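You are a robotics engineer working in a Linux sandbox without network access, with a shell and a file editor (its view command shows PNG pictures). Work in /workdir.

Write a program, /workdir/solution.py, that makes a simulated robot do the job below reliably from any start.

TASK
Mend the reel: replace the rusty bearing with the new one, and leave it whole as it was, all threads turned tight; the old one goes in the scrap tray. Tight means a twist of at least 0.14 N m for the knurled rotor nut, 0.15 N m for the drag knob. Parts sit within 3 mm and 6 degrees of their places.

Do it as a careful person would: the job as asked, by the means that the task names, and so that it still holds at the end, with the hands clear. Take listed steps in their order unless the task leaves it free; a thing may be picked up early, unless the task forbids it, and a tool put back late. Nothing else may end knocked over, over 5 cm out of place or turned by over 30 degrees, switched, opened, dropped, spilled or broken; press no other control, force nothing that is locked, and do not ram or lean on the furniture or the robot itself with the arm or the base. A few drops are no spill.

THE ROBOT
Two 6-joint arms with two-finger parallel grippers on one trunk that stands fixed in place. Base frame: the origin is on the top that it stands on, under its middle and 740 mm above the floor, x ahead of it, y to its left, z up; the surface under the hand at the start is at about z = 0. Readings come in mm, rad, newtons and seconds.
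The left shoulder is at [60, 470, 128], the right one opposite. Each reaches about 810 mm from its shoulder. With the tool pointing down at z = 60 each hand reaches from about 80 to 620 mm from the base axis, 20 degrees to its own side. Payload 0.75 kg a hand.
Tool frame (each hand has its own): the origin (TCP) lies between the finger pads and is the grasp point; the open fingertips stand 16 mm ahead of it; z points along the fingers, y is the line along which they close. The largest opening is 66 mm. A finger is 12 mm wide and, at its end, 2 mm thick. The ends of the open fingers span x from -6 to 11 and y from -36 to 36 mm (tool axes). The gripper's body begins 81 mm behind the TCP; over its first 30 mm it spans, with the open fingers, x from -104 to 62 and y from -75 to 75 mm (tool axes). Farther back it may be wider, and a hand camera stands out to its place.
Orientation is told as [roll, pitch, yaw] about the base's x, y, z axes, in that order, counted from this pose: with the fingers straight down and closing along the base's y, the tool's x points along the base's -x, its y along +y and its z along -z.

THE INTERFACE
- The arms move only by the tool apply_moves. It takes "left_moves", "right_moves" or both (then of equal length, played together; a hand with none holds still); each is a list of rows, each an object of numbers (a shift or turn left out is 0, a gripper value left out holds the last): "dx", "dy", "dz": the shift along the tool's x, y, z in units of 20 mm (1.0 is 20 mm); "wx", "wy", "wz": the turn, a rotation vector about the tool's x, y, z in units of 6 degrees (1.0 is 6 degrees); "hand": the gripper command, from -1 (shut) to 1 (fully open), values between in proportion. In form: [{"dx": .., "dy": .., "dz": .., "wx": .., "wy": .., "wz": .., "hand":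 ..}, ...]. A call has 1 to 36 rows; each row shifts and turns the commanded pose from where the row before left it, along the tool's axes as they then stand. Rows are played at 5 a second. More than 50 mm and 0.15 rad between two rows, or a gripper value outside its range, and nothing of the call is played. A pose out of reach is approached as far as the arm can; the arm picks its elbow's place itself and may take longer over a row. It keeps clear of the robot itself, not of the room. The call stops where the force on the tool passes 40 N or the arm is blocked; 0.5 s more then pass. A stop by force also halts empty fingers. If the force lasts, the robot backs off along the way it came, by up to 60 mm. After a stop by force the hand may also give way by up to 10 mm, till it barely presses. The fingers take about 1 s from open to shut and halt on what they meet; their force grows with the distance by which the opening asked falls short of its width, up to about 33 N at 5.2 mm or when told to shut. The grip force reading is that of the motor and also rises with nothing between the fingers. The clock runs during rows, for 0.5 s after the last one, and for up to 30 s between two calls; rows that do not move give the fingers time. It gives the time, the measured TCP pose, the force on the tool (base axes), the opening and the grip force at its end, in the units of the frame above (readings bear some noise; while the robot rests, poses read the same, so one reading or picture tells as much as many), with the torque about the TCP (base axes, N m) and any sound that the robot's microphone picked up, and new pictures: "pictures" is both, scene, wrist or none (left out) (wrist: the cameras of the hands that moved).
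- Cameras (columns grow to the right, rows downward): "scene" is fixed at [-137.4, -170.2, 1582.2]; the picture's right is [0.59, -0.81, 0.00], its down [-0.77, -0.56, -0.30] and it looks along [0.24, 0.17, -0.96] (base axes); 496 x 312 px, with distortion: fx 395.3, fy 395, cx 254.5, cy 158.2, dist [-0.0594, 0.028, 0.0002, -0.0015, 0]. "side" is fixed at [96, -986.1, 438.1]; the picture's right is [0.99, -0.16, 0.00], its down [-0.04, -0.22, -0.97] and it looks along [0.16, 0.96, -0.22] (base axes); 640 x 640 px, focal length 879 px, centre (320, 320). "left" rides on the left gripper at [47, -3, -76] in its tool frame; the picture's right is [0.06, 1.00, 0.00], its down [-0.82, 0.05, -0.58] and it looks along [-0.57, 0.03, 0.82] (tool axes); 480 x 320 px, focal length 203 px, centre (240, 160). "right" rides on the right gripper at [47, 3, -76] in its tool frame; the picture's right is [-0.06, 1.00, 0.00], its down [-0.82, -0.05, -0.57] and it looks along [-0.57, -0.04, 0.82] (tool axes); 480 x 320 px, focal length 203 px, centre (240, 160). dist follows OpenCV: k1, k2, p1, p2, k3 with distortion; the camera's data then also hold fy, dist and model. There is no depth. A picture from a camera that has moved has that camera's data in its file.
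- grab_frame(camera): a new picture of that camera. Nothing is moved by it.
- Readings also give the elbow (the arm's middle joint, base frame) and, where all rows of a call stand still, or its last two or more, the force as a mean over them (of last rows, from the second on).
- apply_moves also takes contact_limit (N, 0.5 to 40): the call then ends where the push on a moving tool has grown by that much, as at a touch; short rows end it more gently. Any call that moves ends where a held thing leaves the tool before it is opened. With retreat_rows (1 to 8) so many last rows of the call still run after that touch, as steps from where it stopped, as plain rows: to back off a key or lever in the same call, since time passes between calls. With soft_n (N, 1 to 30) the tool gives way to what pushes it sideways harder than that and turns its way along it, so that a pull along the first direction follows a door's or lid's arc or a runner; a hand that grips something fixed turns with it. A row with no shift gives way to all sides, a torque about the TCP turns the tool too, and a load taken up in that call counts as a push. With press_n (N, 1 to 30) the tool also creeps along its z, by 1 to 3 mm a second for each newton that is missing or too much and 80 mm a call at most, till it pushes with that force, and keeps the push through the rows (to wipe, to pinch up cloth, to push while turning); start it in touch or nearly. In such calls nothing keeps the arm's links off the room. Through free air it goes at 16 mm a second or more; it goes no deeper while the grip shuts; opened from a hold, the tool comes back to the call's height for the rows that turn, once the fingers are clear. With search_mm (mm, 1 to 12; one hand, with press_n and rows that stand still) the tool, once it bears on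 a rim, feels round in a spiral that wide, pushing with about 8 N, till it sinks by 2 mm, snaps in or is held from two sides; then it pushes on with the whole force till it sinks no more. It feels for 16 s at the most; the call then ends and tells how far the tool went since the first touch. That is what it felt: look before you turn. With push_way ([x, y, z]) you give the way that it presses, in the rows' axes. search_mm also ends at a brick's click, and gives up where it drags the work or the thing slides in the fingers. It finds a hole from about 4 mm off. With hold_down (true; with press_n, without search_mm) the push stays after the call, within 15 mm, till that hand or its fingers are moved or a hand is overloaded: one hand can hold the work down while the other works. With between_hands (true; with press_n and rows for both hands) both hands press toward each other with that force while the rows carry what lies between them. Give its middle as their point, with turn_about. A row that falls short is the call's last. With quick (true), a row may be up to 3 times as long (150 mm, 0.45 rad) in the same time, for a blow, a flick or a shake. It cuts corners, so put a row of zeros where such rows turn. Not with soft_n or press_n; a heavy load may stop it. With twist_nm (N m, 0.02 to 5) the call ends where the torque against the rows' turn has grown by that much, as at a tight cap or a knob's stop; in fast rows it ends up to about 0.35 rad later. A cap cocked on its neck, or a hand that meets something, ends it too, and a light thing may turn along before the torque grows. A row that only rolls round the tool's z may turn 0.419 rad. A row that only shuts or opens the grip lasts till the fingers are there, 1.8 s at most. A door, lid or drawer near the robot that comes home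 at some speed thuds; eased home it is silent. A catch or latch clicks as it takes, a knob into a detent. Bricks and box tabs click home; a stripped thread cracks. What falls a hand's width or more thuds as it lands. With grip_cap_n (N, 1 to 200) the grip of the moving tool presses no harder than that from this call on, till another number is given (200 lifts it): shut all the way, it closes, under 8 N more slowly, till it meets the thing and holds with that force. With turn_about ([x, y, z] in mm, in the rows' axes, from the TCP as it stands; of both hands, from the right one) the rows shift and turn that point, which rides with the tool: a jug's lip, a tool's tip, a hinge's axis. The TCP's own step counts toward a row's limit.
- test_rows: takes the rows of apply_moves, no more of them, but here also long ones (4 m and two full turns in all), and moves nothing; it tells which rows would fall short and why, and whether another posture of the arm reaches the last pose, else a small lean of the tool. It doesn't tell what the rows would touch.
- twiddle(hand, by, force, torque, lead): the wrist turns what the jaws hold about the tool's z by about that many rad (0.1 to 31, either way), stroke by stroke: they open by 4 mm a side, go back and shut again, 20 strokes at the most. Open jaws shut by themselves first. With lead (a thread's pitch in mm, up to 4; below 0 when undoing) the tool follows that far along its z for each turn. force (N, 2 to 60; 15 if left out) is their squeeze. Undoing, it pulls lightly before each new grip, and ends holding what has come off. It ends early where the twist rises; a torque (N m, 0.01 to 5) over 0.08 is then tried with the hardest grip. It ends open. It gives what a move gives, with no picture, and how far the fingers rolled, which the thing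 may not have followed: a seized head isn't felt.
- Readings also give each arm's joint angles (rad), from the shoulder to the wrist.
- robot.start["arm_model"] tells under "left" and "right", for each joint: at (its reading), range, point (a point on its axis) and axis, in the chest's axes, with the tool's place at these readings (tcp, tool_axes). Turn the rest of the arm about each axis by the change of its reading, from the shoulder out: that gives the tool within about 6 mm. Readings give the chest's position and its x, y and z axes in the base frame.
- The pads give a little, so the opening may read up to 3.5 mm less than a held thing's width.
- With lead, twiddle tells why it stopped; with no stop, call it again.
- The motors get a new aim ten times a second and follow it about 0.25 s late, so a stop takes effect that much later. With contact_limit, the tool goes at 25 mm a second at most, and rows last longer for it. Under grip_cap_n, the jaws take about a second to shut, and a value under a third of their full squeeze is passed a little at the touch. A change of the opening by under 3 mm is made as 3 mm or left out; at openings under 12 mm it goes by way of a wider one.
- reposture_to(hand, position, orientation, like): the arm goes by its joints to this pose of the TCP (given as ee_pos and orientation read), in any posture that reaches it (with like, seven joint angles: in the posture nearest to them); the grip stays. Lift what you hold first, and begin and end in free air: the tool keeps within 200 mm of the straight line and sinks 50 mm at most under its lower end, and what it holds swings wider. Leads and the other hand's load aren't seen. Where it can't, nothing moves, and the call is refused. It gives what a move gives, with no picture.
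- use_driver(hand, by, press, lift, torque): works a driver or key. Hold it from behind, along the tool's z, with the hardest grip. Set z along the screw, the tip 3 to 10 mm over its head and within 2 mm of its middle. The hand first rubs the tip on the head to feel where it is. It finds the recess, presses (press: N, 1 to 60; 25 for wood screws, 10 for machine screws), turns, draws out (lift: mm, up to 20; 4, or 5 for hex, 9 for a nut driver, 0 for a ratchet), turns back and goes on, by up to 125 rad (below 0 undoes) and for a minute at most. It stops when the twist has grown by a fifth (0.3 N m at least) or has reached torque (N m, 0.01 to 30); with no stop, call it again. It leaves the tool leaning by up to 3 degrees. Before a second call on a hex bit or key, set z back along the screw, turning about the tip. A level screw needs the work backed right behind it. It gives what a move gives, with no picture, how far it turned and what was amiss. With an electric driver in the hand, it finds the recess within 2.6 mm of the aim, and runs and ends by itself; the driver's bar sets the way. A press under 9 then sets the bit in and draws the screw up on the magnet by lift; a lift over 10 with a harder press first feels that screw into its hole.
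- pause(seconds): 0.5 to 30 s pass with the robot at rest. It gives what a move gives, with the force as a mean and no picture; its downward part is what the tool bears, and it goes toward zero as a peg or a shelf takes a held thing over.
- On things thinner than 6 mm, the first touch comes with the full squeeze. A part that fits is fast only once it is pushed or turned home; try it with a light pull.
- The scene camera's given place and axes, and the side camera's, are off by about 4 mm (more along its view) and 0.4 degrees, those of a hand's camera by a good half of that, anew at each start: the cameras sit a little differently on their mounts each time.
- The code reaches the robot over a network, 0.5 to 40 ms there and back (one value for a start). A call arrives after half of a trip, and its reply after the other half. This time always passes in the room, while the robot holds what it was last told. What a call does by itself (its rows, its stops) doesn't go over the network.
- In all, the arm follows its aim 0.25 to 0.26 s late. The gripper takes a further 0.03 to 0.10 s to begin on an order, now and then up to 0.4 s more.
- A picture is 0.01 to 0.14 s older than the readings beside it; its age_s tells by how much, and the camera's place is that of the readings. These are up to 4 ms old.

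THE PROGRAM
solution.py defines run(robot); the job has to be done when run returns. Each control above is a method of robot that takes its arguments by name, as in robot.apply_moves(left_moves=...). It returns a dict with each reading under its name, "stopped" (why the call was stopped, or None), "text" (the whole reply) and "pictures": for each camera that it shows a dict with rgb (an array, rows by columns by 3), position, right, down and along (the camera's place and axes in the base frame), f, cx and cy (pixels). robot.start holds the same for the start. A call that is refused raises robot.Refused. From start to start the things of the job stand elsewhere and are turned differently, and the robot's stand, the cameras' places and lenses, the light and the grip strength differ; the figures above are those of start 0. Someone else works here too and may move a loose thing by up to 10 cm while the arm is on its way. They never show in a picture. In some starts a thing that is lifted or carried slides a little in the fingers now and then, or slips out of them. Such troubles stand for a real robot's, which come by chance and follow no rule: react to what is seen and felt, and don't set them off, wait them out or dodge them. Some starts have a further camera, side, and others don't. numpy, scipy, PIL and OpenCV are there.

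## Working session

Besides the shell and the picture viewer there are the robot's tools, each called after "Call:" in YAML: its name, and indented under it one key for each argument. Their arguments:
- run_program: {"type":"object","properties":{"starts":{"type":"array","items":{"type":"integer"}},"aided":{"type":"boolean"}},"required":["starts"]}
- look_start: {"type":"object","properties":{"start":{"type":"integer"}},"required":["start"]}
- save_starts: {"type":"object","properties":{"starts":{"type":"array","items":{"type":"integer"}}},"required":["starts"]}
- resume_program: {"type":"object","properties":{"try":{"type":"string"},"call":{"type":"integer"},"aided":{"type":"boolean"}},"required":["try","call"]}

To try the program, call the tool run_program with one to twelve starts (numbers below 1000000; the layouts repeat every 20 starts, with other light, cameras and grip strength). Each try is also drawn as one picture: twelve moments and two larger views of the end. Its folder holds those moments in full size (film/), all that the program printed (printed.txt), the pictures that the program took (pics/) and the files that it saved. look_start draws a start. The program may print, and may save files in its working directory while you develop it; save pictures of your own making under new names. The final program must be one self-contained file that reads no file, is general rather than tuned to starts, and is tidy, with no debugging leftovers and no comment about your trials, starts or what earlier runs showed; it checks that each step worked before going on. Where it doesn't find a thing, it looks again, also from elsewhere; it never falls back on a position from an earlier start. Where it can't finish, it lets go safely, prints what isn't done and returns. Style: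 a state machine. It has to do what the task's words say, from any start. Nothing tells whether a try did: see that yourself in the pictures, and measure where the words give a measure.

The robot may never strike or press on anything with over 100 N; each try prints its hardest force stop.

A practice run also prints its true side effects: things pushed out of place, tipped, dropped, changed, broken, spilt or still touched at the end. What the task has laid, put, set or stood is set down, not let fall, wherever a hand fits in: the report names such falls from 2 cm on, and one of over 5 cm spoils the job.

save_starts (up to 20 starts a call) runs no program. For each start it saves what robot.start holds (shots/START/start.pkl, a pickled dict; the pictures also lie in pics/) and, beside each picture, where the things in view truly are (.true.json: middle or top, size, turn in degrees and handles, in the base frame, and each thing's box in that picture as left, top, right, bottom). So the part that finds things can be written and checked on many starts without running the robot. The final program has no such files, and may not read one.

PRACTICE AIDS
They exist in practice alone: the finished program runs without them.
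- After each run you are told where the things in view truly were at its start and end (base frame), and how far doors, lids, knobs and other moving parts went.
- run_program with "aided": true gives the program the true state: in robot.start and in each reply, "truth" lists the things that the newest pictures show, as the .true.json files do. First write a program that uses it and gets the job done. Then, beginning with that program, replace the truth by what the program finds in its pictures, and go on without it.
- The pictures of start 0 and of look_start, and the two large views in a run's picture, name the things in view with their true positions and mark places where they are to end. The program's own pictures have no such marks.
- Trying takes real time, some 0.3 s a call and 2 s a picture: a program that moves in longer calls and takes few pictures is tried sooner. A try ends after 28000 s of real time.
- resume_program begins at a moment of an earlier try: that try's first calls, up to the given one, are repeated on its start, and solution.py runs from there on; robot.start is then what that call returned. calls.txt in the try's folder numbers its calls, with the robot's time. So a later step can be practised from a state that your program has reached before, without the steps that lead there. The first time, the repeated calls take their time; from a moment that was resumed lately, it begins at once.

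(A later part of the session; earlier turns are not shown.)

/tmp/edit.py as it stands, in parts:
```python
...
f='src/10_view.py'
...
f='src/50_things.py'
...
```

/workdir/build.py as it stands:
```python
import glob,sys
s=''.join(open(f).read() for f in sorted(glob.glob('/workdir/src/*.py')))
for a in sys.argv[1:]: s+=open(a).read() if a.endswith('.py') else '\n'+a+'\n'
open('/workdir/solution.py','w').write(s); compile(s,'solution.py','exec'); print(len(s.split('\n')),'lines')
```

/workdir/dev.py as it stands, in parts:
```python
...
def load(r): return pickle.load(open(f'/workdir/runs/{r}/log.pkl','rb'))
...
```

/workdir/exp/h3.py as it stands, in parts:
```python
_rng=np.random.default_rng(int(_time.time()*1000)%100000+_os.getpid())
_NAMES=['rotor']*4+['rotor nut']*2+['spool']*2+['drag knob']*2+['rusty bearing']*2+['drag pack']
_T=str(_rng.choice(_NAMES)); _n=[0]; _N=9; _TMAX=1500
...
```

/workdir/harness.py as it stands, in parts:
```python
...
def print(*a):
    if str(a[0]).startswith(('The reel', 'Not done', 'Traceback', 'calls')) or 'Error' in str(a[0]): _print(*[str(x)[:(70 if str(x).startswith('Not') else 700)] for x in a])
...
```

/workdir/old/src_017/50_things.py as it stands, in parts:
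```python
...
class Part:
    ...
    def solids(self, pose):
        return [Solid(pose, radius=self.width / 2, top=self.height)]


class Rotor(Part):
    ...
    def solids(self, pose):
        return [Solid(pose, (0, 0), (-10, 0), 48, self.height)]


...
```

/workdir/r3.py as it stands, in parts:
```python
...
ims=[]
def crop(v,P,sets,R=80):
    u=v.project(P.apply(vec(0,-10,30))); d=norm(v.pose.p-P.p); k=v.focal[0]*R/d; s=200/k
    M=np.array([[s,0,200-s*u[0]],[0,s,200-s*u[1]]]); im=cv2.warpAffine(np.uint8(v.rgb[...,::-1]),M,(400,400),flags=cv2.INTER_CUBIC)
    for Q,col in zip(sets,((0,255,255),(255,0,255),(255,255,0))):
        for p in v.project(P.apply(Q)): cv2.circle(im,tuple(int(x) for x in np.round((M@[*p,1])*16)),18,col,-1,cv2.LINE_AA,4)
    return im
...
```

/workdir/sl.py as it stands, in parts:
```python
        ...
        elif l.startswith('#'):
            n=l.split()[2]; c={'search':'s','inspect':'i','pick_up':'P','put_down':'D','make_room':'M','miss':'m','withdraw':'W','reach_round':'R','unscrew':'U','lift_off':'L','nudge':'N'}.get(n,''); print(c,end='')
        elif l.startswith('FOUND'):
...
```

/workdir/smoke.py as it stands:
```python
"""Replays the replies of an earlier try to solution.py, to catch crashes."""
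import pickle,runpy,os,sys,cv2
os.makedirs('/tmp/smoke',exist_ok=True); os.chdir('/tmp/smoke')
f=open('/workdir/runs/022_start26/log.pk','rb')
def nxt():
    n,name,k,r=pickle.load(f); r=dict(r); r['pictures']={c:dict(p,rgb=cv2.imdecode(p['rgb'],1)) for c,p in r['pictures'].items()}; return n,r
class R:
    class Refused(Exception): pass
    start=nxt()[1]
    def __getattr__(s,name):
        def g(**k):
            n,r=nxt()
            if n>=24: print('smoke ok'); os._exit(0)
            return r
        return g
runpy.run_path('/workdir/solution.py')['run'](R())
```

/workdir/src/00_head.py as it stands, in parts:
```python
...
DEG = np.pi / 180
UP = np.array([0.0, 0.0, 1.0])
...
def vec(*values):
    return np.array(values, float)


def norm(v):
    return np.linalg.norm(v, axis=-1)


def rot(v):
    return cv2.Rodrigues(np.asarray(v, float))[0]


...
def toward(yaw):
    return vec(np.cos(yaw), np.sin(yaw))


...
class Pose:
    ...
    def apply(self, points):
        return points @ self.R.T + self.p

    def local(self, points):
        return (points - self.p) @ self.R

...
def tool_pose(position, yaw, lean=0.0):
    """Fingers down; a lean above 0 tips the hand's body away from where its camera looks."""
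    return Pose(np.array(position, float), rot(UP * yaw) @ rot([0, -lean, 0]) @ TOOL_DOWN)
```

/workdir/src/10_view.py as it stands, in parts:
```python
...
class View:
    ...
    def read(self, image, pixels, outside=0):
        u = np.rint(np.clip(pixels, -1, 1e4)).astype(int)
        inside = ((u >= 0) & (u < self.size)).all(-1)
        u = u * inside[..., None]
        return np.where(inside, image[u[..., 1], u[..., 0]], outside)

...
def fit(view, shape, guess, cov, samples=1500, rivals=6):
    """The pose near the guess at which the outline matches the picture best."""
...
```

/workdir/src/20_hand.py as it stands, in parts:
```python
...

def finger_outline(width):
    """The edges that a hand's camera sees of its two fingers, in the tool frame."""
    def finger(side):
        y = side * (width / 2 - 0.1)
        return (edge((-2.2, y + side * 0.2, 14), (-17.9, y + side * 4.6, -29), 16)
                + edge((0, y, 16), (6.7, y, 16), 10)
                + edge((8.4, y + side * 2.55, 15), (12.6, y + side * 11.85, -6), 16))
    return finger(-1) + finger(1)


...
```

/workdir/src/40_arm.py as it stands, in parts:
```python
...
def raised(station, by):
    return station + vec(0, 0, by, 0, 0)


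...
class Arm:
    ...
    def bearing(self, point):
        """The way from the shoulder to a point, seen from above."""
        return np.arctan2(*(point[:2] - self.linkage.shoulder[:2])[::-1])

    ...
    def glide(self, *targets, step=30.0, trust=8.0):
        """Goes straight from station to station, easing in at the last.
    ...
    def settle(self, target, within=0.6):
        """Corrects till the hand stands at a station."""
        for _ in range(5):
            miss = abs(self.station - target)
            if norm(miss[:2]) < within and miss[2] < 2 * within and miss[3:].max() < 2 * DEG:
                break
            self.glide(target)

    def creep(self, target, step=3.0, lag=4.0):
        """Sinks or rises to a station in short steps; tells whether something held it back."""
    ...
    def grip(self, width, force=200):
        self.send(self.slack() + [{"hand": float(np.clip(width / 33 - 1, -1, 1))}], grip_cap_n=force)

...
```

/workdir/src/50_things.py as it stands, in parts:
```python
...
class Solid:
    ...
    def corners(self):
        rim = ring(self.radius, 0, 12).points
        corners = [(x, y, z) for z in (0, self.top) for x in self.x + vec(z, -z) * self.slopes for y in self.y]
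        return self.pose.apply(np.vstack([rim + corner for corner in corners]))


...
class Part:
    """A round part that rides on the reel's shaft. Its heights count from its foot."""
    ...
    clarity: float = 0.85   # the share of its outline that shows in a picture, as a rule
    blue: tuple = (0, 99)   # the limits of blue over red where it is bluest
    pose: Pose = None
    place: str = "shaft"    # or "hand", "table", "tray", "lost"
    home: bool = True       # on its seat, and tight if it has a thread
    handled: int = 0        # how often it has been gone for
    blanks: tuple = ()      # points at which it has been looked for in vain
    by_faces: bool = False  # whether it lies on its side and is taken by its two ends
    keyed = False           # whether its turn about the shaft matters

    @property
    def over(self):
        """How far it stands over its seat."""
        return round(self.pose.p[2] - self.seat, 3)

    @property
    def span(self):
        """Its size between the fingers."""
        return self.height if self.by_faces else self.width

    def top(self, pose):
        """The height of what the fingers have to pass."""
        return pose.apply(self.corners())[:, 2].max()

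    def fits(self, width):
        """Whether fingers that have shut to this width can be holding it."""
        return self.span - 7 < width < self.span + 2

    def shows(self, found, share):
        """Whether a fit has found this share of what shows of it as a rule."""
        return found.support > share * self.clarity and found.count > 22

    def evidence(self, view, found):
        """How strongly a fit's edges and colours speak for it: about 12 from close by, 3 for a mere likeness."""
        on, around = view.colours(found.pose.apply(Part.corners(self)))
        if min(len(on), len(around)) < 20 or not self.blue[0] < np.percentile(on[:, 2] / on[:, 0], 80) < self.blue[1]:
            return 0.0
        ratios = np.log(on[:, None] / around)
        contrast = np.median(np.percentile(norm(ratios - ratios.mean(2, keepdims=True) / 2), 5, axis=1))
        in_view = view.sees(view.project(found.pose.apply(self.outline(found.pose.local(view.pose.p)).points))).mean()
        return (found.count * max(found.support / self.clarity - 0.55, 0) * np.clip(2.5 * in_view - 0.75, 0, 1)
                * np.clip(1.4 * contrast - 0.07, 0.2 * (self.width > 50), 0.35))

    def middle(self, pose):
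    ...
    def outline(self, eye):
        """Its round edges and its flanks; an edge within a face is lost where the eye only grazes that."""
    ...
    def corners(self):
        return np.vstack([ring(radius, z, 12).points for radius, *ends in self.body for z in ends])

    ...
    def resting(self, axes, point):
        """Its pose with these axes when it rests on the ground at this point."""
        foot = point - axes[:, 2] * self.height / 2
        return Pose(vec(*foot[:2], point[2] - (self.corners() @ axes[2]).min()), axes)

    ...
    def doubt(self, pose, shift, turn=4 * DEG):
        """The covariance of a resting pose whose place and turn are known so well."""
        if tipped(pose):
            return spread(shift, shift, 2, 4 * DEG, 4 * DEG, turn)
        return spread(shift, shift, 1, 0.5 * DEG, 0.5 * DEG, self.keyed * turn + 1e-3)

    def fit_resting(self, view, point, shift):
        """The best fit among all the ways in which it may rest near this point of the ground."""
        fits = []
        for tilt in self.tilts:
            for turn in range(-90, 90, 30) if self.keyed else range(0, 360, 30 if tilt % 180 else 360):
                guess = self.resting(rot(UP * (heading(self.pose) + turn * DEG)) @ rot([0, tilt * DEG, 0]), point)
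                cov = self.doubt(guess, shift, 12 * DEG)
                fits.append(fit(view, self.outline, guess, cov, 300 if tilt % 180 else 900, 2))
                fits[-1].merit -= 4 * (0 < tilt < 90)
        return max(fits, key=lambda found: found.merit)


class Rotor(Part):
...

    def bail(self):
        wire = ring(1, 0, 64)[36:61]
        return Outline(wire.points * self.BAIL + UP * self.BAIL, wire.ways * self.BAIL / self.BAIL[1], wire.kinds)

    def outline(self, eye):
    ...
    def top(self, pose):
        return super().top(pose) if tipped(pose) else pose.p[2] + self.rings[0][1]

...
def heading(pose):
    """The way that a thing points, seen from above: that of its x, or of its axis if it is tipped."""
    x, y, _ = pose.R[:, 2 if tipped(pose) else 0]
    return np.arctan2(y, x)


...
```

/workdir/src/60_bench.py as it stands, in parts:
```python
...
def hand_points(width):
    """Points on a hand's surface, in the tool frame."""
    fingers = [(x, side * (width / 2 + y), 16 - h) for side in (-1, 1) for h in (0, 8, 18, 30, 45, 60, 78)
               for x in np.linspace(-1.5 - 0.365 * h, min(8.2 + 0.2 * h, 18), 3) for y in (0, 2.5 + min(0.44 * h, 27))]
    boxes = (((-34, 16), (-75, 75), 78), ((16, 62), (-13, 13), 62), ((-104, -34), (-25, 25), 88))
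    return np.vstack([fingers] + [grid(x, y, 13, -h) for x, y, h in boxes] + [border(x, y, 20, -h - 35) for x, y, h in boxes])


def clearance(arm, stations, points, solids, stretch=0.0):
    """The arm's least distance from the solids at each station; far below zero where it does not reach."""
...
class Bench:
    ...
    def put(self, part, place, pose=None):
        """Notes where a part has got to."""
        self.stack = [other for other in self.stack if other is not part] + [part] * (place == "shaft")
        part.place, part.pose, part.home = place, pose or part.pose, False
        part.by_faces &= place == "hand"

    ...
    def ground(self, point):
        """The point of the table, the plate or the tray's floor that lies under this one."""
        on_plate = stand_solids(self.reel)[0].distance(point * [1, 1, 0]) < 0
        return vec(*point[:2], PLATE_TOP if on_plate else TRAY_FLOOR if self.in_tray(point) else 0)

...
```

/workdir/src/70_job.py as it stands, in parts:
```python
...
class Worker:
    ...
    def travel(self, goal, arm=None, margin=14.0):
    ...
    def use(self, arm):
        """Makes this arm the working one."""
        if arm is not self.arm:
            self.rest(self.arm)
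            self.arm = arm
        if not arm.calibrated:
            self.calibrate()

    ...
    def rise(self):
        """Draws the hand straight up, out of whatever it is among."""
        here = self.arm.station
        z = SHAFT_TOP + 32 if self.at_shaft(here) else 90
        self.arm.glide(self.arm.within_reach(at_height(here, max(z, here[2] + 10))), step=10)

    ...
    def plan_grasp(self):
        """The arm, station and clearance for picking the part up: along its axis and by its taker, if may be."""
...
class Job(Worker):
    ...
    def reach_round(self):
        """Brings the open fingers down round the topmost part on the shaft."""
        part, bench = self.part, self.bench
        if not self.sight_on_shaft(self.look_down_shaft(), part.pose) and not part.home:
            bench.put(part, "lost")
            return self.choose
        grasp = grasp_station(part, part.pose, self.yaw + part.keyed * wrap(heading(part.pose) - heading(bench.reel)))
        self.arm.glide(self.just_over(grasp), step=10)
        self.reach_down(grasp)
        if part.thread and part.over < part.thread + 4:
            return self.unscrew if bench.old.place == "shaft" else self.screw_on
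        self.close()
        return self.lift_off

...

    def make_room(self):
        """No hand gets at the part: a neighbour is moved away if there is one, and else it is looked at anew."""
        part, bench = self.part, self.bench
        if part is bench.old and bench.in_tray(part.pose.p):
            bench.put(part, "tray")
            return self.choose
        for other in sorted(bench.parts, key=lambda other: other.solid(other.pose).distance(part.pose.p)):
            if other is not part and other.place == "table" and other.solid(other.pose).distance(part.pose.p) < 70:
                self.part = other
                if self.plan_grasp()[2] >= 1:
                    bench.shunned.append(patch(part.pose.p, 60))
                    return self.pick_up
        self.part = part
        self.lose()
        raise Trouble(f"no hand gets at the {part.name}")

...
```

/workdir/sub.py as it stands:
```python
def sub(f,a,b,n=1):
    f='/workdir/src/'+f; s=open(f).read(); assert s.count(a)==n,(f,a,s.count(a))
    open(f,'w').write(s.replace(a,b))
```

```bash
cd /workdir && cat sub.py dev.py | head -60; ls /tmp/*.pk; python - <<'E'
from sub import sub
sub('50_things.py','''    def fit_resting(self, view, point, shift):
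        """The best fit among all the ways in which it may rest near this point of the ground."""
        fits = []
        for tilt in self.tilts:
            for turn in range(-90, 90, 30) if self.keyed else range(0, 360, 30 if tilt % 180 else 360):
                guess = self.resting(rot(UP * (heading(self.pose) + turn * DEG)) @ rot([0, tilt * DEG, 0]), point)
                cov = self.doubt(guess, shift, 12 * DEG)
                fits.append(fit(view, self.outline, guess, cov, 300 if tilt % 180 else 900, 2))
                fits[-1].merit -= 4 * (0 < tilt < 90)
        return max(fits, key=lambda found: found.merit)
''','''    def rests(self):
        """The ways in which it may come to rest: its heading, its tilt and its turn about its own axis, in degrees."""
        return [(way, tilt, 0) for tilt in self.tilts for way in range(0, 360, 30 if tilt % 180 else 360)]

    def fit_resting(self, view, point, shift):
        """The best fit among all the ways in which it may rest near this point of the ground."""
        fits = []
        for way, tilt, turn in self.rests():
            guess = self.resting(Rotation.from_euler("ZYZ", vec(way, tilt, turn) * DEG).as_matrix(), point)
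            cov = self.doubt(guess, shift, 12 * DEG)
            fits.append(fit(view, self.outline, guess, cov, 300 if tilt % 180 and not self.keyed else 900, 2))
            fits[-1].merit -= 4 * (0 < tilt < 90)
        return max(fits, key=lambda found: found.merit)
''')
sub('50_things.py','''    def bail(self):
''','''    @property
    def toppled(self):
        return self.pose.R[2, 2] < 0.8

    def rests(self):
        """It stands, or leans on its bail, or lies on the ends of its arms."""
        lies = ((0, 0), (60, 60), (60, 90), (60, 120), (118, -90))
        return [(way, *lie) for lie in lies for way in range(0, 360, 30)]

    def righting(self):
        """The way for a fingertip that rolls it back onto its foot: against the cup's top, or under the bail."""
        pose, ahead = self.pose, vec(*toward(heading(self.pose)), 0)
        if pose.R[2, 2] > 0:
            spot, below = vec(*18 * pose.R[2, :2] / norm(pose.R[2, :2]), self.rings[0][1]), 0
        else:
            spot, below = self.BAIL * [0, -1, 1], 10
        way, turn = [pose.apply(spot) + 18 * ahead], rot(np.cross(ahead, UP) * 5 * DEG)
        while pose.R[2, 2] < 0.82:
            cup = pose.apply(Part.corners(self))
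            pivot = cup[cup[:, 2].argmin()]
            way.append(pose.apply(spot) + 4 * ahead)
            pose = Pose(pivot + turn @ (pose.p - pivot), turn @ pose.R)
        return np.array(way) - below * UP

    def bail(self):
''')
sub('50_things.py','''    keyed = False           # whether its turn about the shaft matters
''','''    keyed = False           # whether its turn about the shaft matters
    toppled = False         # whether it lies so that it cannot be taken
''')
sub('70_job.py','''        part, bench = self.part, self.bench
        arm, grasp, gap = self.plan_grasp()
''','''        part, bench = self.part, self.bench
        if part.toppled:
            return self.right_up
        arm, grasp, gap = self.plan_grasp()
''')
sub('70_job.py','''                if self.plan_grasp()[2] >= 1:
''','''                if other.toppled or self.plan_grasp()[2] >= 1:
''')
sub('70_job.py','''    def make_room(self):
''','''    def right_up(self):
        """Rolls the toppled rotor back onto its foot with the shut fingers, and looks for it anew."""
        part, bench, options = self.part, self.bench, []
        tips = part.righting()
        tips = np.vstack([vec(*tips[0, :2], part.top(part.pose) + 20), tips, tips[-1] + 30 * UP])
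        for arm, turn in itertools.product(self.arms, np.arange(-150, 151, 15) * DEG):
            yaw = arm.bearing(part.pose.p) + turn
            stations = np.array([(*tip - tool_pose(np.zeros(3), yaw).apply(FINGERTIP), yaw, 0) for tip in tips])
            gap = clearance(arm, stations, hand_points(0), bench.solids(without=part)).min()
            options.append((min(gap, 14) - abs(turn) - 2 * (arm is not self.arm), gap, arm, stations))
        _, gap, arm, stations = max(options, key=lambda option: option[0])
        if gap < 1:
            return self.make_room
        self.use(arm)
        arm.grip(0, 10)
        self.travel(stations[0])
        arm.settle(stations[0], 1.5)
        if not arm.creep(stations[1], step=6, lag=5):
            arm.glide(*stations[2:-1], step=5)
        arm.glide(raised(arm.station, 30), step=10)
        self.rise()
        bench.put(part, "lost")
        return self.choose

    def make_room(self):
''')
sub('20_hand.py','''def finger_outline(width):''','''FINGERTIP = vec(3.3, 0, 16)     # the middle of the shut fingers' end, in the tool frame


def finger_outline(width):''')
E
python build.py && cat > r5.py <<'E'
from r3 import *
import time
T=pickle.load(open('/tmp/rotor_tip.pk','rb')); ims=[]
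for run,(P,c) in T.items():
    for d,n,v in c[:4]:
        t=time.time(); f=part.fit_resting(v,P*[1,1,0],11); e=Rotation.from_matrix(f.pose.R).as_euler('ZYZ')/DEG
        print(run,n,round(d),'sup %.2f'%f.support,f.count,e.round(),f.pose.apply(vec(0,-16,30)).round(),'low %.1f'%f.pose.apply(part.corners())[:,2].min(),'ev %.1f'%part.evidence(v,f),'%.1fs'%(time.time()-t))
        part.pose=f.pose
        ims.append(crop(v,f.pose,[part.outline(f.pose.local(v.pose.p)).points,f.pose.local(part.righting())] if part.toppled else [part.outline(f.pose.local(v.pose.p)).points]))
    print(part.righting()[::3].round())
cv2.imwrite('v/a.jpg',np.vstack([np.hstack(ims[i:i+4]) for i in range(0,len(ims)-3,4)]))
E
python r5.py
```

```text
def sub(f,a,b,n=1):
    f='/workdir/src/'+f; s=open(f).read(); assert s.count(a)==n,(f,a,s.count(a))
    open(f,'w').write(s.replace(a,b))
import glob,pickle,sys,time
for f in sorted(glob.glob('/workdir/src/*.py')): exec(compile(open(f).read(),f,'exec'))
from mont import mont
np.set_printoptions(precision=2,suppress=True,linewidth=200)
def load(r): return pickle.load(open(f'/workdir/runs/{r}/log.pkl','rb'))
def rpy2R(o): return Rotation.from_euler('xyz',o).as_matrix()@TOOL_DOWN
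def frames(run,h='left'):
    out=[]
    for i,(n,k,r,c) in enumerate(load(run)):
        if 'left_ee_pos' in r: last=r
        if h in r['pictures']: out.append((i,View(r['pictures'][h]),Pose(np.array(last[h+'_ee_pos'],float),rpy2R(last[h+'_orientation'])),last,r))
    return out
def draw(v,sets,scale=2,crop=None,text=''):
    im=cv2.resize(np.uint8(v.rgb[...,::-1]),None,fx=scale,fy=scale,interpolation=cv2.INTER_CUBIC)
    for P,col in zip(sets,((0,255,255),(255,0,255),(255,255,0),(0,255,0))):
        for u in P:
            if abs(u).max()<2000: cv2.circle(im,tuple(int(x) for x in np.round(((u+.5)*scale-.5)*16)),14,col,-1,cv2.LINE_AA,4)
    if crop: im=im[crop[1]*scale:crop[3]*scale,crop[0]*scale:crop[2]*scale].copy()
    cv2.putText(im,text,(4,16),0,.5,(0,255,255),1); return im
def shown(v,shape,pose):
    u=v.project(pose.apply(shape(pose.local(v.pose.p)).points)); return u[v.sees(u)]
def gn(f,z,width,n=2,eps=1e-4):
    """f(z)->(pixel residuals, prior residuals)"""
    for _ in range(n):
        r,p=f(z); r0=np.r_[r,p]; Jm=np.stack([(np.concatenate(f(z+eps*e))-r0)/eps for e in np.eye(len(z))],1); d=np.zeros(len(z))
        for k in range(6):
            w=np.r_[1/(1+((r0+Jm@d)[:len(r)]/width)**2),np.ones(len(p))]
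            H=Jm.T*w@Jm; d=-np.linalg.solve(H,Jm.T@(w*r0))
        z=z+d
    return z,f(z)[0],H
def calls(run):
    out=[]
    with open(f'/workdir/runs/{run}/log.pk','rb') as f:
        while True:
            try: out.append(pickle.load(f))
            except Exception: return out
def decoded(r):
    r=dict(r); r['pictures']={c:dict(p,rgb=cv2.imdecode(p['rgb'],1)) for c,p in r['pictures'].items()}; return r
import types as _types
_mod=_types.ModuleType('sol'); sys.modules['sol']=_mod
for _n,_c in list(globals().items()):
    if isinstance(_c,type): setattr(_mod,_n,_c)
def ck(run,n=None):
    fs=sorted(glob.glob(f'/workdir/runs/{run}/ck/*.pk'),key=lambda f:int(f.split('/')[-1].split('_')[0]))
    if n is not None: fs=[f for f in fs if int(f.split('/')[-1].split('_')[0])<=n]
    return pickle.load(open(fs[-1],'rb'))[1]
TN={'reel rotor':'rotor','loaded spool':'spool','knurled rotor nut':'rotor nut'}
def truth(r,job):
    """true foot poses of parts, in the base frame"""
    out={}
    for t in r.get('truth',[]):
        n=TN.get(t['name'],t['name']); P=[p for p in job.bench.parts if p.name==n]
        if not P: continue
        c=np.array(t['centre'])-[0,0,P[0].height/2]; a=np.radians(t['yaw'])
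        if n=='rotor': c=c-16*vec(np.cos(a),np.sin(a),0)
        out[n]=(upright(*c,a+np.pi/2),t['tilt'])
    return out
/tmp/cands0.pk
/tmp/cands1.pk
/tmp/rotor_tip.pk
/tmp/rotor_up.pk
2042 lines
025_start40 357 218 sup 0.75 177 [52. 60. 61.] [286. 324.  27.] low 0.8 ev 18.3 3.6s
025_start40 369 228 sup 0.71 169 [54. 60. 60.] [286. 326.  29.] low 2.0 ev 19.1 3.3s
025_start40 348 256 sup 0.73 85 [53. 65. 61.] [289. 328.  24.] low -2.9 ev 7.3 3.1s
025_start40 384 265 sup 0.75 106 [52. 61. 54.] [287. 323.  25.] low -2.3 ev 8.4 3.2s
[[281. 331.  52.]
 [267. 312.  51.]
 [259. 301.  48.]]
025_start46 357 184 sup 0.58 128 [-154.  122.  -83.] [  90. -196.   33.] low -7.6 ev 12.2 3.4s
025_start46 345 186 sup 0.56 123 [-154.  122.  -83.] [  89. -197.   33.] low -7.1 ev 10.1 3.4s
025_start46 381 266 sup 0.76 134 [-161.  116.  -87.] [  87. -195.   37.] low 0.6 ev 18.1 3.1s
025_start46 354 267 sup 0.63 130 [-155.  118.  -87.] [  89. -198.   34.] low -3.0 ev 13.1 2.9s
[[  36. -220.   50.]
 [  59. -209.   59.]
 [  77. -201.   71.]
 [  98. -191.   81.]
 [ 121. -180.   86.]
 [ 144. -170.   85.]]
024_start45 479 151 sup 0.59 121 [-118.   59.   95.] [27. 81. 28.] low 2.4 ev 7.9 3.7s
024_start45 451 231 sup 0.54 120 [-119.   61.   90.] [24. 82. 24.] low -0.9 ev 5.2 3.6s
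024_start45 512 281 sup 0.68 139 [-113.   59.  103.] [30. 78. 27.] low 2.1 ev 20.4 3.6s
024_start45 491 282 sup 0.63 106 [-114.   58.  107.] [26. 80. 24.] low -1.1 ev 7.4 3.5s
[[ 22.  82.  52.]
 [ 31. 103.  52.]]
```

View /workdir/v/a.jpg

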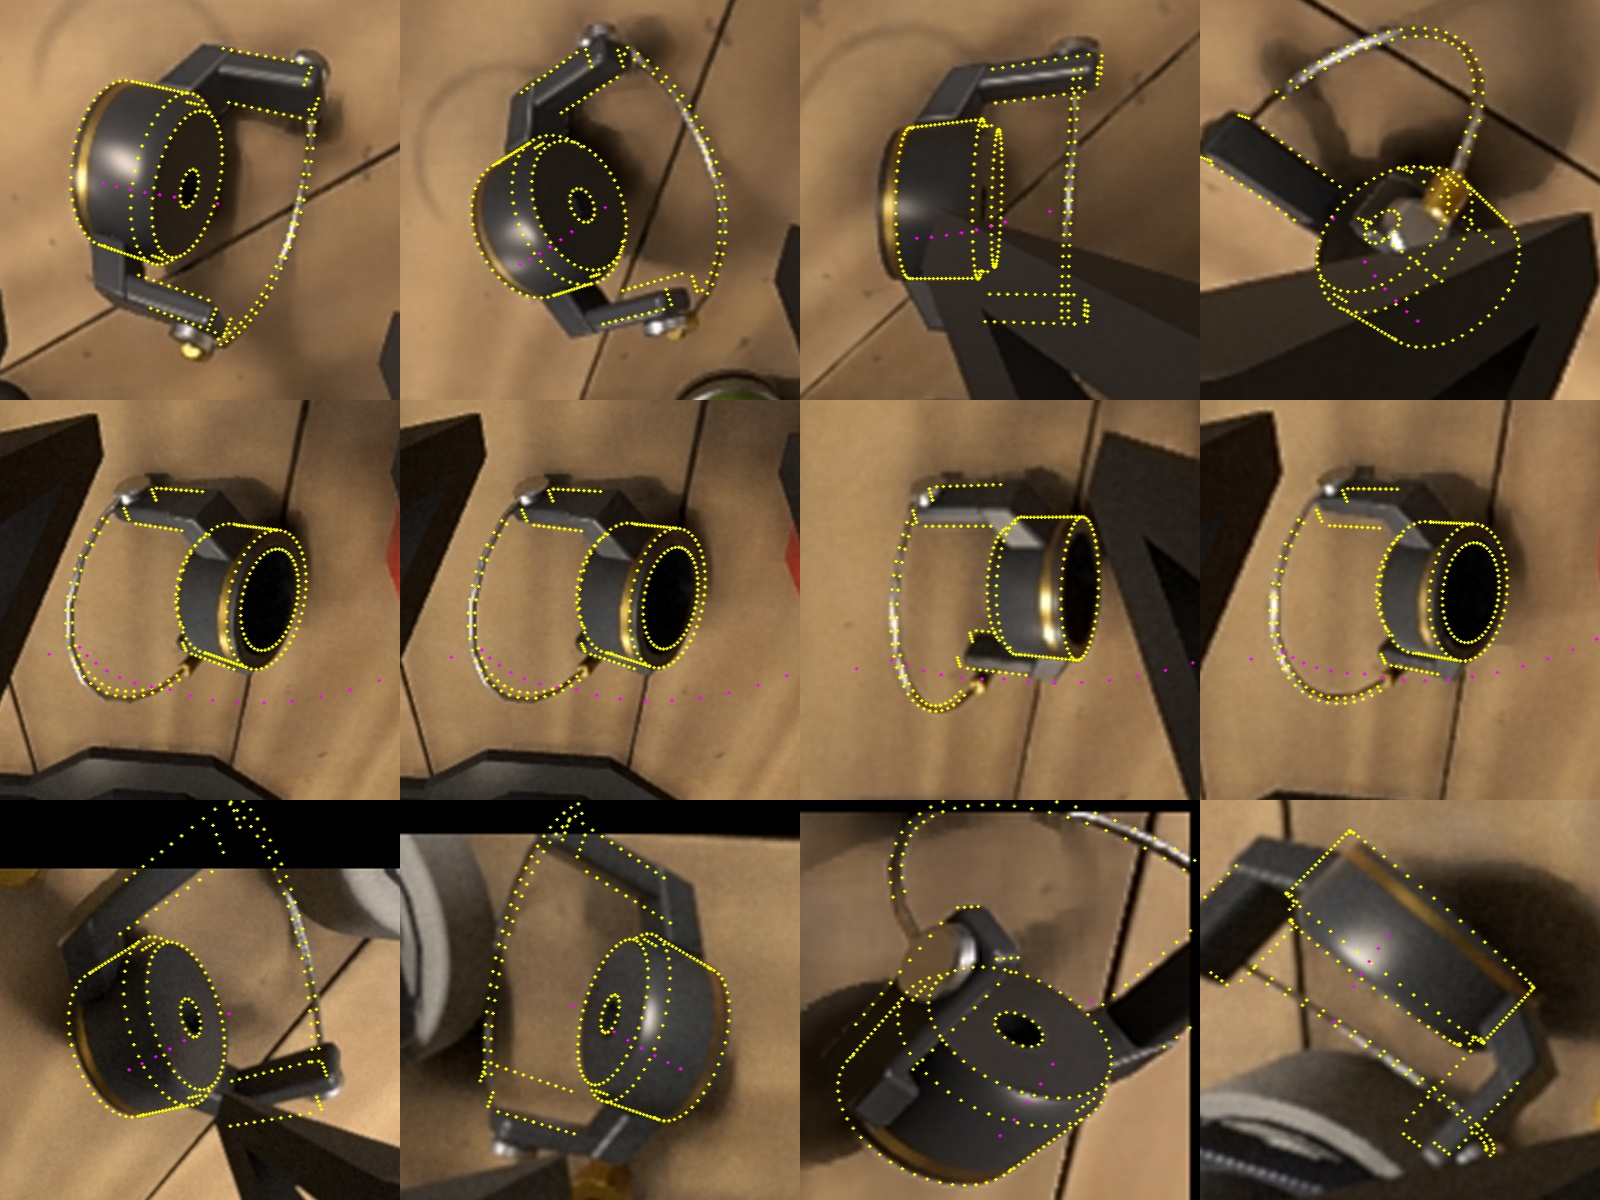

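```bash
cd /workdir && python - <<'E'
from sub import sub
sub('50_things.py','while pose.R[2, 2] < 0.82:','while pose.R[2, 2] < 0.89:')
s=open('exp/h3.py').read()
s=s.replace("_NAMES=['rotor']*4+['rotor nut']*2+['spool']*2+['drag knob']*2+['rusty bearing']*2+['drag pack']","_NAMES=['rotor']*6+['rotor nut']*2+['spool']*1+['drag knob']*2")
open('exp/h3.py','w').write(s)
s=open('sl.py').read().replace("'nudge':'N'","'right_up':'N'"); open('sl.py','w').write(s)
E
python build.py harness.py exp/h3.py && python -u smoke.py
```

```text
2186 lines
smoke ok
```

Call:
run_program:
  starts: [40,41,42,43,45,46,47,48,49,53,54,56]
  aided: true

```text
start 40: the program ran to its end; ended at 1114 s after 772 calls; force stops 0; side effects: none; picture: runs/027_start40/film.png
truly, at the start (base frame, mm): new bearing middle [173.0, -117.0, 8.0], turned -44.0 degrees; reel rotor middle [300.0, 84.0, 120.0], turned -90.0 degrees; loaded spool middle [300.0, 100.0, 149.0], turned -90.0 degrees; drag pack middle [300.0, 100.0, 178.0], turned -90.0 degrees; drag knob middle [300.0, 100.0, 198.0], turned -90.0 degrees; scrap tray inside top [369.0, -74.0, 4.0], turned 19.0 degrees; leaflet middle [543.0, 396.0, 133.0], turned -79.0 degrees
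truly, at the end (base frame, mm): new bearing middle [173.0, -117.0, 8.0], turned -44.0 degrees; reel rotor middle [310.0, 88.0, 120.0], turned -49.0 degrees; loaded spool middle [385.0, 228.0, 23.0], turned -75.0 degrees; drag pack middle [144.0, 124.0, 6.0], turned 95.0 degrees; knurled rotor nut middle [265.0, 193.0, 13.0], turned 7.0 degrees; drag knob middle [113.0, 101.0, 14.0], turned 92.0 degrees; scrap tray inside top [369.0, -74.0, 4.0], turned 19.0 degrees; leaflet middle [543.0, 396.0, 133.0], turned -79.0 degrees; scrap tray middle [369.0, -74.0, 15.0], turned 19.0 degrees
Not done: the rusty bearing is not in the tray; the new bearing is not
calls 772 t 1113.9

start 41: the program ran to its end; ended at 791 s after 515 calls; force stops 0; side effects: rl rotor is still touched; picture: runs/027_start41/film.png
truly, at the start (base frame, mm): new bearing middle [157.0, -1.0, 8.0], turned 50.0 degrees; reel rotor middle [200.0, 84.0, 120.0], turned -90.0 degrees; loaded spool middle [200.0, 100.0, 149.0], turned -90.0 degrees; drag pack middle [200.0, 100.0, 178.0], turned -90.0 degrees; drag knob middle [200.0, 100.0, 198.0], turned -90.0 degrees; scrap tray inside top [270.0, -110.0, 4.0], turned -69.0 degrees; leaflet middle [369.0, 416.0, 133.0], turned -74.0 degrees; scrap tray middle [270.0, -110.0, 15.0], turned -69.0 degrees
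truly, at the end (base frame, mm): new bearing middle [158.0, -1.0, 8.0], turned 49.0 degrees; reel rotor middle [-51.0, -47.0, 396.0], turned 158.0 degrees; loaded spool middle [279.0, 215.0, 23.0], turned -105.0 degrees; drag pack middle [87.0, 140.0, 6.0], turned 120.0 degrees; drag knob middle [198.0, 218.0, 14.0], turned 112.0 degrees; rusty bearing middle [200.0, 100.0, 103.0], turned -90.0 degrees; scrap tray inside top [270.0, -110.0, 4.0], turned -69.0 degrees; leaflet middle [369.0, 416.0, 133.0], turned -74.0 degrees
Not done: the rusty bearing is not in the tray; the new bearing is not
calls 515 t 790.7

start 42: the program ran to its end; ended at 1544 s after 948 calls; force stops 2, the hardest at 41 N; side effects: rl knob on the floor; picture: runs/027_start42/film.png
truly, at the start (base frame, mm): new bearing middle [269.0, -193.0, 8.0], turned -108.0 degrees; reel rotor middle [250.0, 134.0, 120.0], turned -90.0 degrees; loaded spool middle [250.0, 150.0, 149.0], turned -90.0 degrees; drag pack middle [250.0, 150.0, 178.0], turned -90.0 degrees; drag knob middle [250.0, 150.0, 198.0], turned -90.0 degrees; scrap tray inside top [139.0, 27.0, 4.0], turned -152.0 degrees; leaflet middle [468.0, 448.0, 133.0], turned -77.0 degrees; scrap tray middle [139.0, 27.0, 15.0], turned -152.0 degrees
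truly, at the end (base frame, mm): new bearing middle [269.0, -193.0, 8.0], turned -108.0 degrees; reel rotor middle [242.0, 137.0, 120.0], turned -122.0 degrees; loaded spool middle [250.0, 150.0, 149.0], turned -90.0 degrees; drag pack middle [250.0, 150.0, 178.0], turned -90.0 degrees; drag knob middle [108.0, 313.0, -726.0], turned -21.0 degrees; scrap tray inside top [139.0, 27.0, 4.0], turned -152.0 degrees; leaflet middle [469.0, 448.0, 133.0], turned -77.0 degrees
Not done: the rusty bearing is not in the tray; the new bearing is not
calls 948 t 1543.5

start 43: the program ran to its end; ended at 840 s after 560 calls; force stops 4, the hardest at 62 N; side effects: rl rotor is still touched; picture: runs/027_start43/film.png
truly, at the start (base frame, mm): new bearing middle [92.0, -132.0, 8.0], turned -61.0 degrees; reel rotor middle [200.0, 84.0, 120.0], turned -90.0 degrees; loaded spool middle [200.0, 100.0, 149.0], turned -90.0 degrees; drag pack middle [200.0, 100.0, 178.0], turned -90.0 degrees; drag knob middle [200.0, 100.0, 198.0], turned -90.0 degrees; scrap tray inside top [222.0, -185.0, 4.0], turned -90.0 degrees; leaflet middle [464.0, 304.0, 133.0], turned -85.0 degrees; scrap tray middle [222.0, -185.0, 15.0], turned -90.0 degrees
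truly, at the end (base frame, mm): new bearing middle [92.0, -132.0, 8.0], turned -61.0 degrees; reel rotor middle [39.0, 90.0, 29.0], turned -52.0 degrees; loaded spool middle [146.0, 244.0, 23.0], turned -45.0 degrees; drag pack middle [102.0, 140.0, 6.0], turned 124.0 degrees; knurled rotor nut middle [273.0, 212.0, 18.0], turned 74.0 degrees; drag knob middle [209.0, 212.0, 14.0], turned 111.0 degrees; rusty bearing middle [200.0, 100.0, 103.0], turned -90.0 degrees; scrap tray inside top [222.0, -185.0, 4.0], turned -90.0 degrees; scrap tray middle [222.0, -185.0, 15.0], turned -90.0 degrees
Not done: the rusty bearing is not in the tray; the new bearing is not
calls 560 t 840.1

start 45: the program ran to its end; ended at 1093 s after 657 calls; force stops 17, the hardest at 68 N; side effects: none; picture: runs/027_start45/film.png
truly, at the start (base frame, mm): new bearing middle [123.0, -35.0, 8.0], turned 79.0 degrees; reel rotor middle [250.0, 84.0, 120.0], turned -90.0 degrees; loaded spool middle [250.0, 100.0, 149.0], turned -90.0 degrees; drag pack middle [250.0, 100.0, 178.0], turned -90.0 degrees; drag knob middle [250.0, 100.0, 198.0], turned -90.0 degrees; scrap tray inside top [293.0, -237.0, 4.0], turned 4.0 degrees; scrap tray middle [293.0, -237.0, 15.0], turned 4.0 degrees; leaflet middle [415.0, 388.0, 133.0], turned -111.0 degrees
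truly, at the end (base frame, mm): new bearing middle [123.0, -35.0, 8.0], turned 79.0 degrees; reel rotor middle [257.0, 85.0, 120.0], turned -63.0 degrees; loaded spool middle [142.0, 203.0, 23.0], turned -86.0 degrees; drag pack middle [211.0, 241.0, 6.0], turned -60.0 degrees; knurled rotor nut middle [95.0, 181.0, 14.0], turned 13.0 degrees; drag knob middle [162.0, 73.0, 14.0], turned -119.0 degrees; scrap tray inside top [293.0, -237.0, 4.0], turned 4.0 degrees; scrap tray middle [293.0, -237.0, 15.0], turned 4.0 degrees
Not done: the rusty bearing is not in the tray; the new bearing is not
calls 657 t 1093.4

start 46: the program ran to its end; ended at 1082 s after 419 calls; force stops 0; side effects: none; picture: runs/027_start46/film.png
truly, at the start (base frame, mm): new bearing middle [271.0, 23.0, 8.0], turned -140.0 degrees; reel rotor middle [250.0, 134.0, 120.0], turned -90.0 degrees; loaded spool middle [250.0, 150.0, 149.0], turned -90.0 degrees; drag pack middle [250.0, 150.0, 178.0], turned -90.0 degrees; drag knob middle [250.0, 150.0, 198.0], turned -90.0 degrees; scrap tray inside top [221.0, -127.0, 4.0], turned 7.0 degrees; leaflet middle [509.0, 440.0, 133.0], turned -99.0 degrees
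truly, at the end (base frame, mm): new bearing middle [271.0, 23.0, 8.0], turned -140.0 degrees; reel rotor middle [250.0, 182.0, 97.0], turned -38.0 degrees; loaded spool middle [239.0, 273.0, 23.0], turned -45.0 degrees; drag pack middle [304.0, 254.0, 6.0], turned -61.0 degrees; knurled rotor nut middle [129.0, 158.0, 18.0], turned -104.0 degrees; drag knob middle [143.0, 98.0, 14.0], turned -73.0 degrees; rusty bearing middle [250.0, 150.0, 103.0], turned -104.0 degrees; scrap tray inside top [221.0, -127.0, 4.0], turned 7.0 degrees; leaflet middle [509.0, 440.0, 133.0], turned -99.0 degrees; scrap tray middle [221.0, -127.0, 15.0], turned 7.0 degrees
Not done: the rusty bearing is not in the tray; the new bearing is not
calls 419 t 1081.8

start 47: the program ran to its end; ended at 1249 s after 488 calls; force stops 0; side effects: none; picture: runs/027_start47/film.png
truly, at the start (base frame, mm): new bearing middle [212.0, -61.0, 8.0], turned 147.0 degrees; reel rotor middle [200.0, 34.0, 120.0], turned -90.0 degrees; loaded spool middle [200.0, 50.0, 149.0], turned -90.0 degrees; drag pack middle [200.0, 50.0, 178.0], turned -90.0 degrees; drag knob middle [200.0, 50.0, 198.0], turned -90.0 degrees; scrap tray inside top [162.0, -180.0, 4.0], turned -29.0 degrees; scrap tray middle [162.0, -180.0, 15.0], turned -29.0 degrees; leaflet middle [508.0, 264.0, 133.0], turned -95.0 degrees
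truly, at the end (base frame, mm): new bearing middle [212.0, -61.0, 8.0], turned 147.0 degrees; reel rotor middle [92.0, 36.0, 30.0], turned -79.0 degrees; loaded spool middle [276.0, 166.0, 23.0], turned -89.0 degrees; drag pack middle [79.0, 149.0, 6.0], turned 40.0 degrees; knurled rotor nut middle [132.0, 183.0, 18.0], turned 133.0 degrees; drag knob middle [196.0, 166.0, 14.0], turned 113.0 degrees; rusty bearing middle [200.0, 50.0, 103.0], turned -90.0 degrees; scrap tray inside top [162.0, -180.0, 4.0], turned -29.0 degrees; leaflet middle [508.0, 264.0, 133.0], turned -95.0 degrees
Not done: the rusty bearing is not in the tray; the new bearing is not
calls 488 t 1248.9

start 48: the program ran to its end; ended at 1015 s after 461 calls; force stops 0; side effects: none; picture: runs/027_start48/film.png
truly, at the start (base frame, mm): new bearing middle [168.0, -3.0, 8.0], turned 152.0 degrees; reel rotor middle [300.0, 84.0, 120.0], turned -90.0 degrees; loaded spool middle [300.0, 100.0, 149.0], turned -90.0 degrees; drag pack middle [300.0, 100.0, 178.0], turned -90.0 degrees; drag knob middle [300.0, 100.0, 198.0], turned -90.0 degrees; scrap tray inside top [206.0, -155.0, 4.0], turned -63.0 degrees; leaflet middle [544.0, 457.0, 133.0], turned -98.0 degrees
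truly, at the end (base frame, mm): new bearing middle [168.0, -3.0, 8.0], turned 152.0 degrees; reel rotor middle [168.0, 347.0, 36.0], turned -131.0 degrees; loaded spool middle [389.0, 217.0, 23.0], turned -104.0 degrees; drag pack middle [182.0, 120.0, 6.0], turned 118.0 degrees; knurled rotor nut middle [246.0, 233.0, 18.0], turned 89.0 degrees; drag knob middle [310.0, 217.0, 14.0], turned 94.0 degrees; rusty bearing middle [300.0, 100.0, 103.0], turned -90.0 degrees; scrap tray inside top [206.0, -155.0, 4.0], turned -63.0 degrees; leaflet middle [544.0, 457.0, 133.0], turned -98.0 degrees; scrap tray middle [206.0, -155.0, 15.0], turned -63.0 degrees
Not done: the rusty bearing is not in the tray; the new bearing is not
calls 461 t 1015.0

start 49: the program ran to its end; ended at 806 s after 410 calls; force stops 0; side effects: rl knob on the floor; picture: runs/027_start49/film.png
truly, at the start (base frame, mm): new bearing middle [182.0, -80.0, 8.0], turned -145.0 degrees; reel rotor middle [300.0, 84.0, 120.0], turned -90.0 degrees; loaded spool middle [300.0, 100.0, 149.0], turned -90.0 degrees; drag pack middle [300.0, 100.0, 178.0], turned -90.0 degrees; drag knob middle [300.0, 100.0, 198.0], turned -90.0 degrees; scrap tray inside top [342.0, -91.0, 4.0], turned 178.0 degrees
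truly, at the end (base frame, mm): new bearing middle [182.0, -80.0, 8.0], turned -145.0 degrees; reel rotor middle [300.0, 84.0, 120.0], turned -90.0 degrees; loaded spool middle [300.0, 100.0, 149.0], turned -90.0 degrees; drag pack middle [300.0, 99.0, 178.0], turned -90.0 degrees; drag knob middle [-509.0, -154.0, -726.0], turned 55.0 degrees; scrap tray inside top [342.0, -92.0, 4.0], turned 178.0 degrees; leaflet middle [557.0, 456.0, 133.0], turned -98.0 degrees; scrap tray middle [342.0, -92.0, 15.0], turned 178.0 degrees
Not done: the rusty bearing is not in the tray; the new bearing is not
calls 410 t 806.1

start 53: the program ran to its end; ended at 1121 s after 436 calls; force stops 0; side effects: none; picture: runs/027_start53/film.png
truly, at the start (base frame, mm): new bearing middle [290.0, -113.0, 8.0], turned -60.0 degrees; reel rotor middle [300.0, 34.0, 120.0], turned -90.0 degrees; loaded spool middle [300.0, 50.0, 149.0], turned -90.0 degrees; drag pack middle [300.0, 50.0, 178.0], turned -90.0 degrees; drag knob middle [300.0, 50.0, 198.0], turned -90.0 degrees; scrap tray inside top [160.0, -13.0, 4.0], turned 48.0 degrees; leaflet middle [523.0, 418.0, 133.0], turned -102.0 degrees
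truly, at the end (base frame, mm): new bearing middle [290.0, -113.0, 8.0], turned -60.0 degrees; reel rotor middle [189.0, 66.0, 30.0], turned -101.0 degrees; loaded spool middle [191.0, 193.0, 23.0], turned -92.0 degrees; drag pack middle [273.0, 176.0, 6.0], turned -44.0 degrees; knurled rotor nut middle [321.0, 209.0, 18.0], turned 52.0 degrees; drag knob middle [353.0, 159.0, 14.0], turned 142.0 degrees; rusty bearing middle [300.0, 50.0, 103.0], turned -90.0 degrees; scrap tray inside top [158.0, -16.0, 4.0], turned 50.0 degrees; leaflet middle [523.0, 418.0, 133.0], turned -102.0 degrees
Not done: the rusty bearing is not in the tray; the new bearing is not
calls 436 t 1121.4

start 54: the program ran to its end; ended at 784 s after 438 calls; force stops 0; side effects: none; picture: runs/027_start54/film.png
truly, at the start (base frame, mm): new bearing middle [320.0, 48.0, 8.0], turned 175.0 degrees; reel rotor middle [250.0, 134.0, 120.0], turned -90.0 degrees; loaded spool middle [250.0, 150.0, 149.0], turned -90.0 degrees; drag pack middle [250.0, 150.0, 178.0], turned -90.0 degrees; drag knob middle [250.0, 150.0, 198.0], turned -90.0 degrees; scrap tray inside top [192.0, -126.0, 4.0], turned 70.0 degrees; leaflet middle [506.0, 398.0, 133.0], turned -82.0 degrees
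truly, at the end (base frame, mm): new bearing middle [320.0, 48.0, 8.0], turned 175.0 degrees; reel rotor middle [250.0, 134.0, 120.0], turned -94.0 degrees; loaded spool middle [250.0, 150.0, 149.0], turned -90.0 degrees; drag pack middle [250.0, 150.0, 178.0], turned -90.0 degrees; drag knob middle [296.0, 123.0, 22.0], turned 89.0 degrees; scrap tray inside top [192.0, -126.0, 4.0], turned 70.0 degrees; leaflet middle [506.0, 398.0, 133.0], turned -82.0 degrees; scrap tray middle [192.0, -126.0, 15.0], turned 70.0 degrees
Not done: the rusty bearing is not in the tray; the new bearing is not
calls 438 t 783.6

start 56: the program ran to its end; ended at 1554 s after 1013 calls; force stops 0; side effects: rl spool on the floor; rl spool was dropped, not set down; picture: runs/027_start56/film.png
truly, at the start (base frame, mm): new bearing middle [196.0, 23.0, 8.0], turned 100.0 degrees; reel rotor middle [250.0, 34.0, 120.0], turned -90.0 degrees; loaded spool middle [250.0, 50.0, 149.0], turned -90.0 degrees; drag pack middle [250.0, 50.0, 178.0], turned -90.0 degrees; drag knob middle [250.0, 50.0, 198.0], turned -90.0 degrees; scrap tray inside top [333.0, -106.0, 4.0], turned 37.0 degrees; leaflet middle [508.0, 271.0, 133.0], turned -73.0 degrees; scrap tray middle [333.0, -106.0, 15.0], turned 37.0 degrees
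truly, at the end (base frame, mm): new bearing middle [196.0, 21.0, 8.0], turned 101.0 degrees; reel rotor middle [250.0, 35.0, 120.0], turned -90.0 degrees; loaded spool middle [-6174.0, -2051.0, -711.0], turned -160.0 degrees; drag pack middle [341.0, 145.0, 6.0], turned -77.0 degrees; knurled rotor nut middle [250.0, 50.0, 137.0], turned -90.0 degrees; drag knob middle [213.0, 157.0, 14.0], turned -130.0 degrees; scrap tray inside top [333.0, -106.0, 4.0], turned 37.0 degrees; leaflet middle [511.0, 272.0, 133.0], turned -73.0 degrees; scrap tray middle [333.0, -106.0, 15.0], turned 37.0 degrees
Not done: the rusty bearing is not in the tray; the new bearing is not
calls 1013 t 1553.5
```

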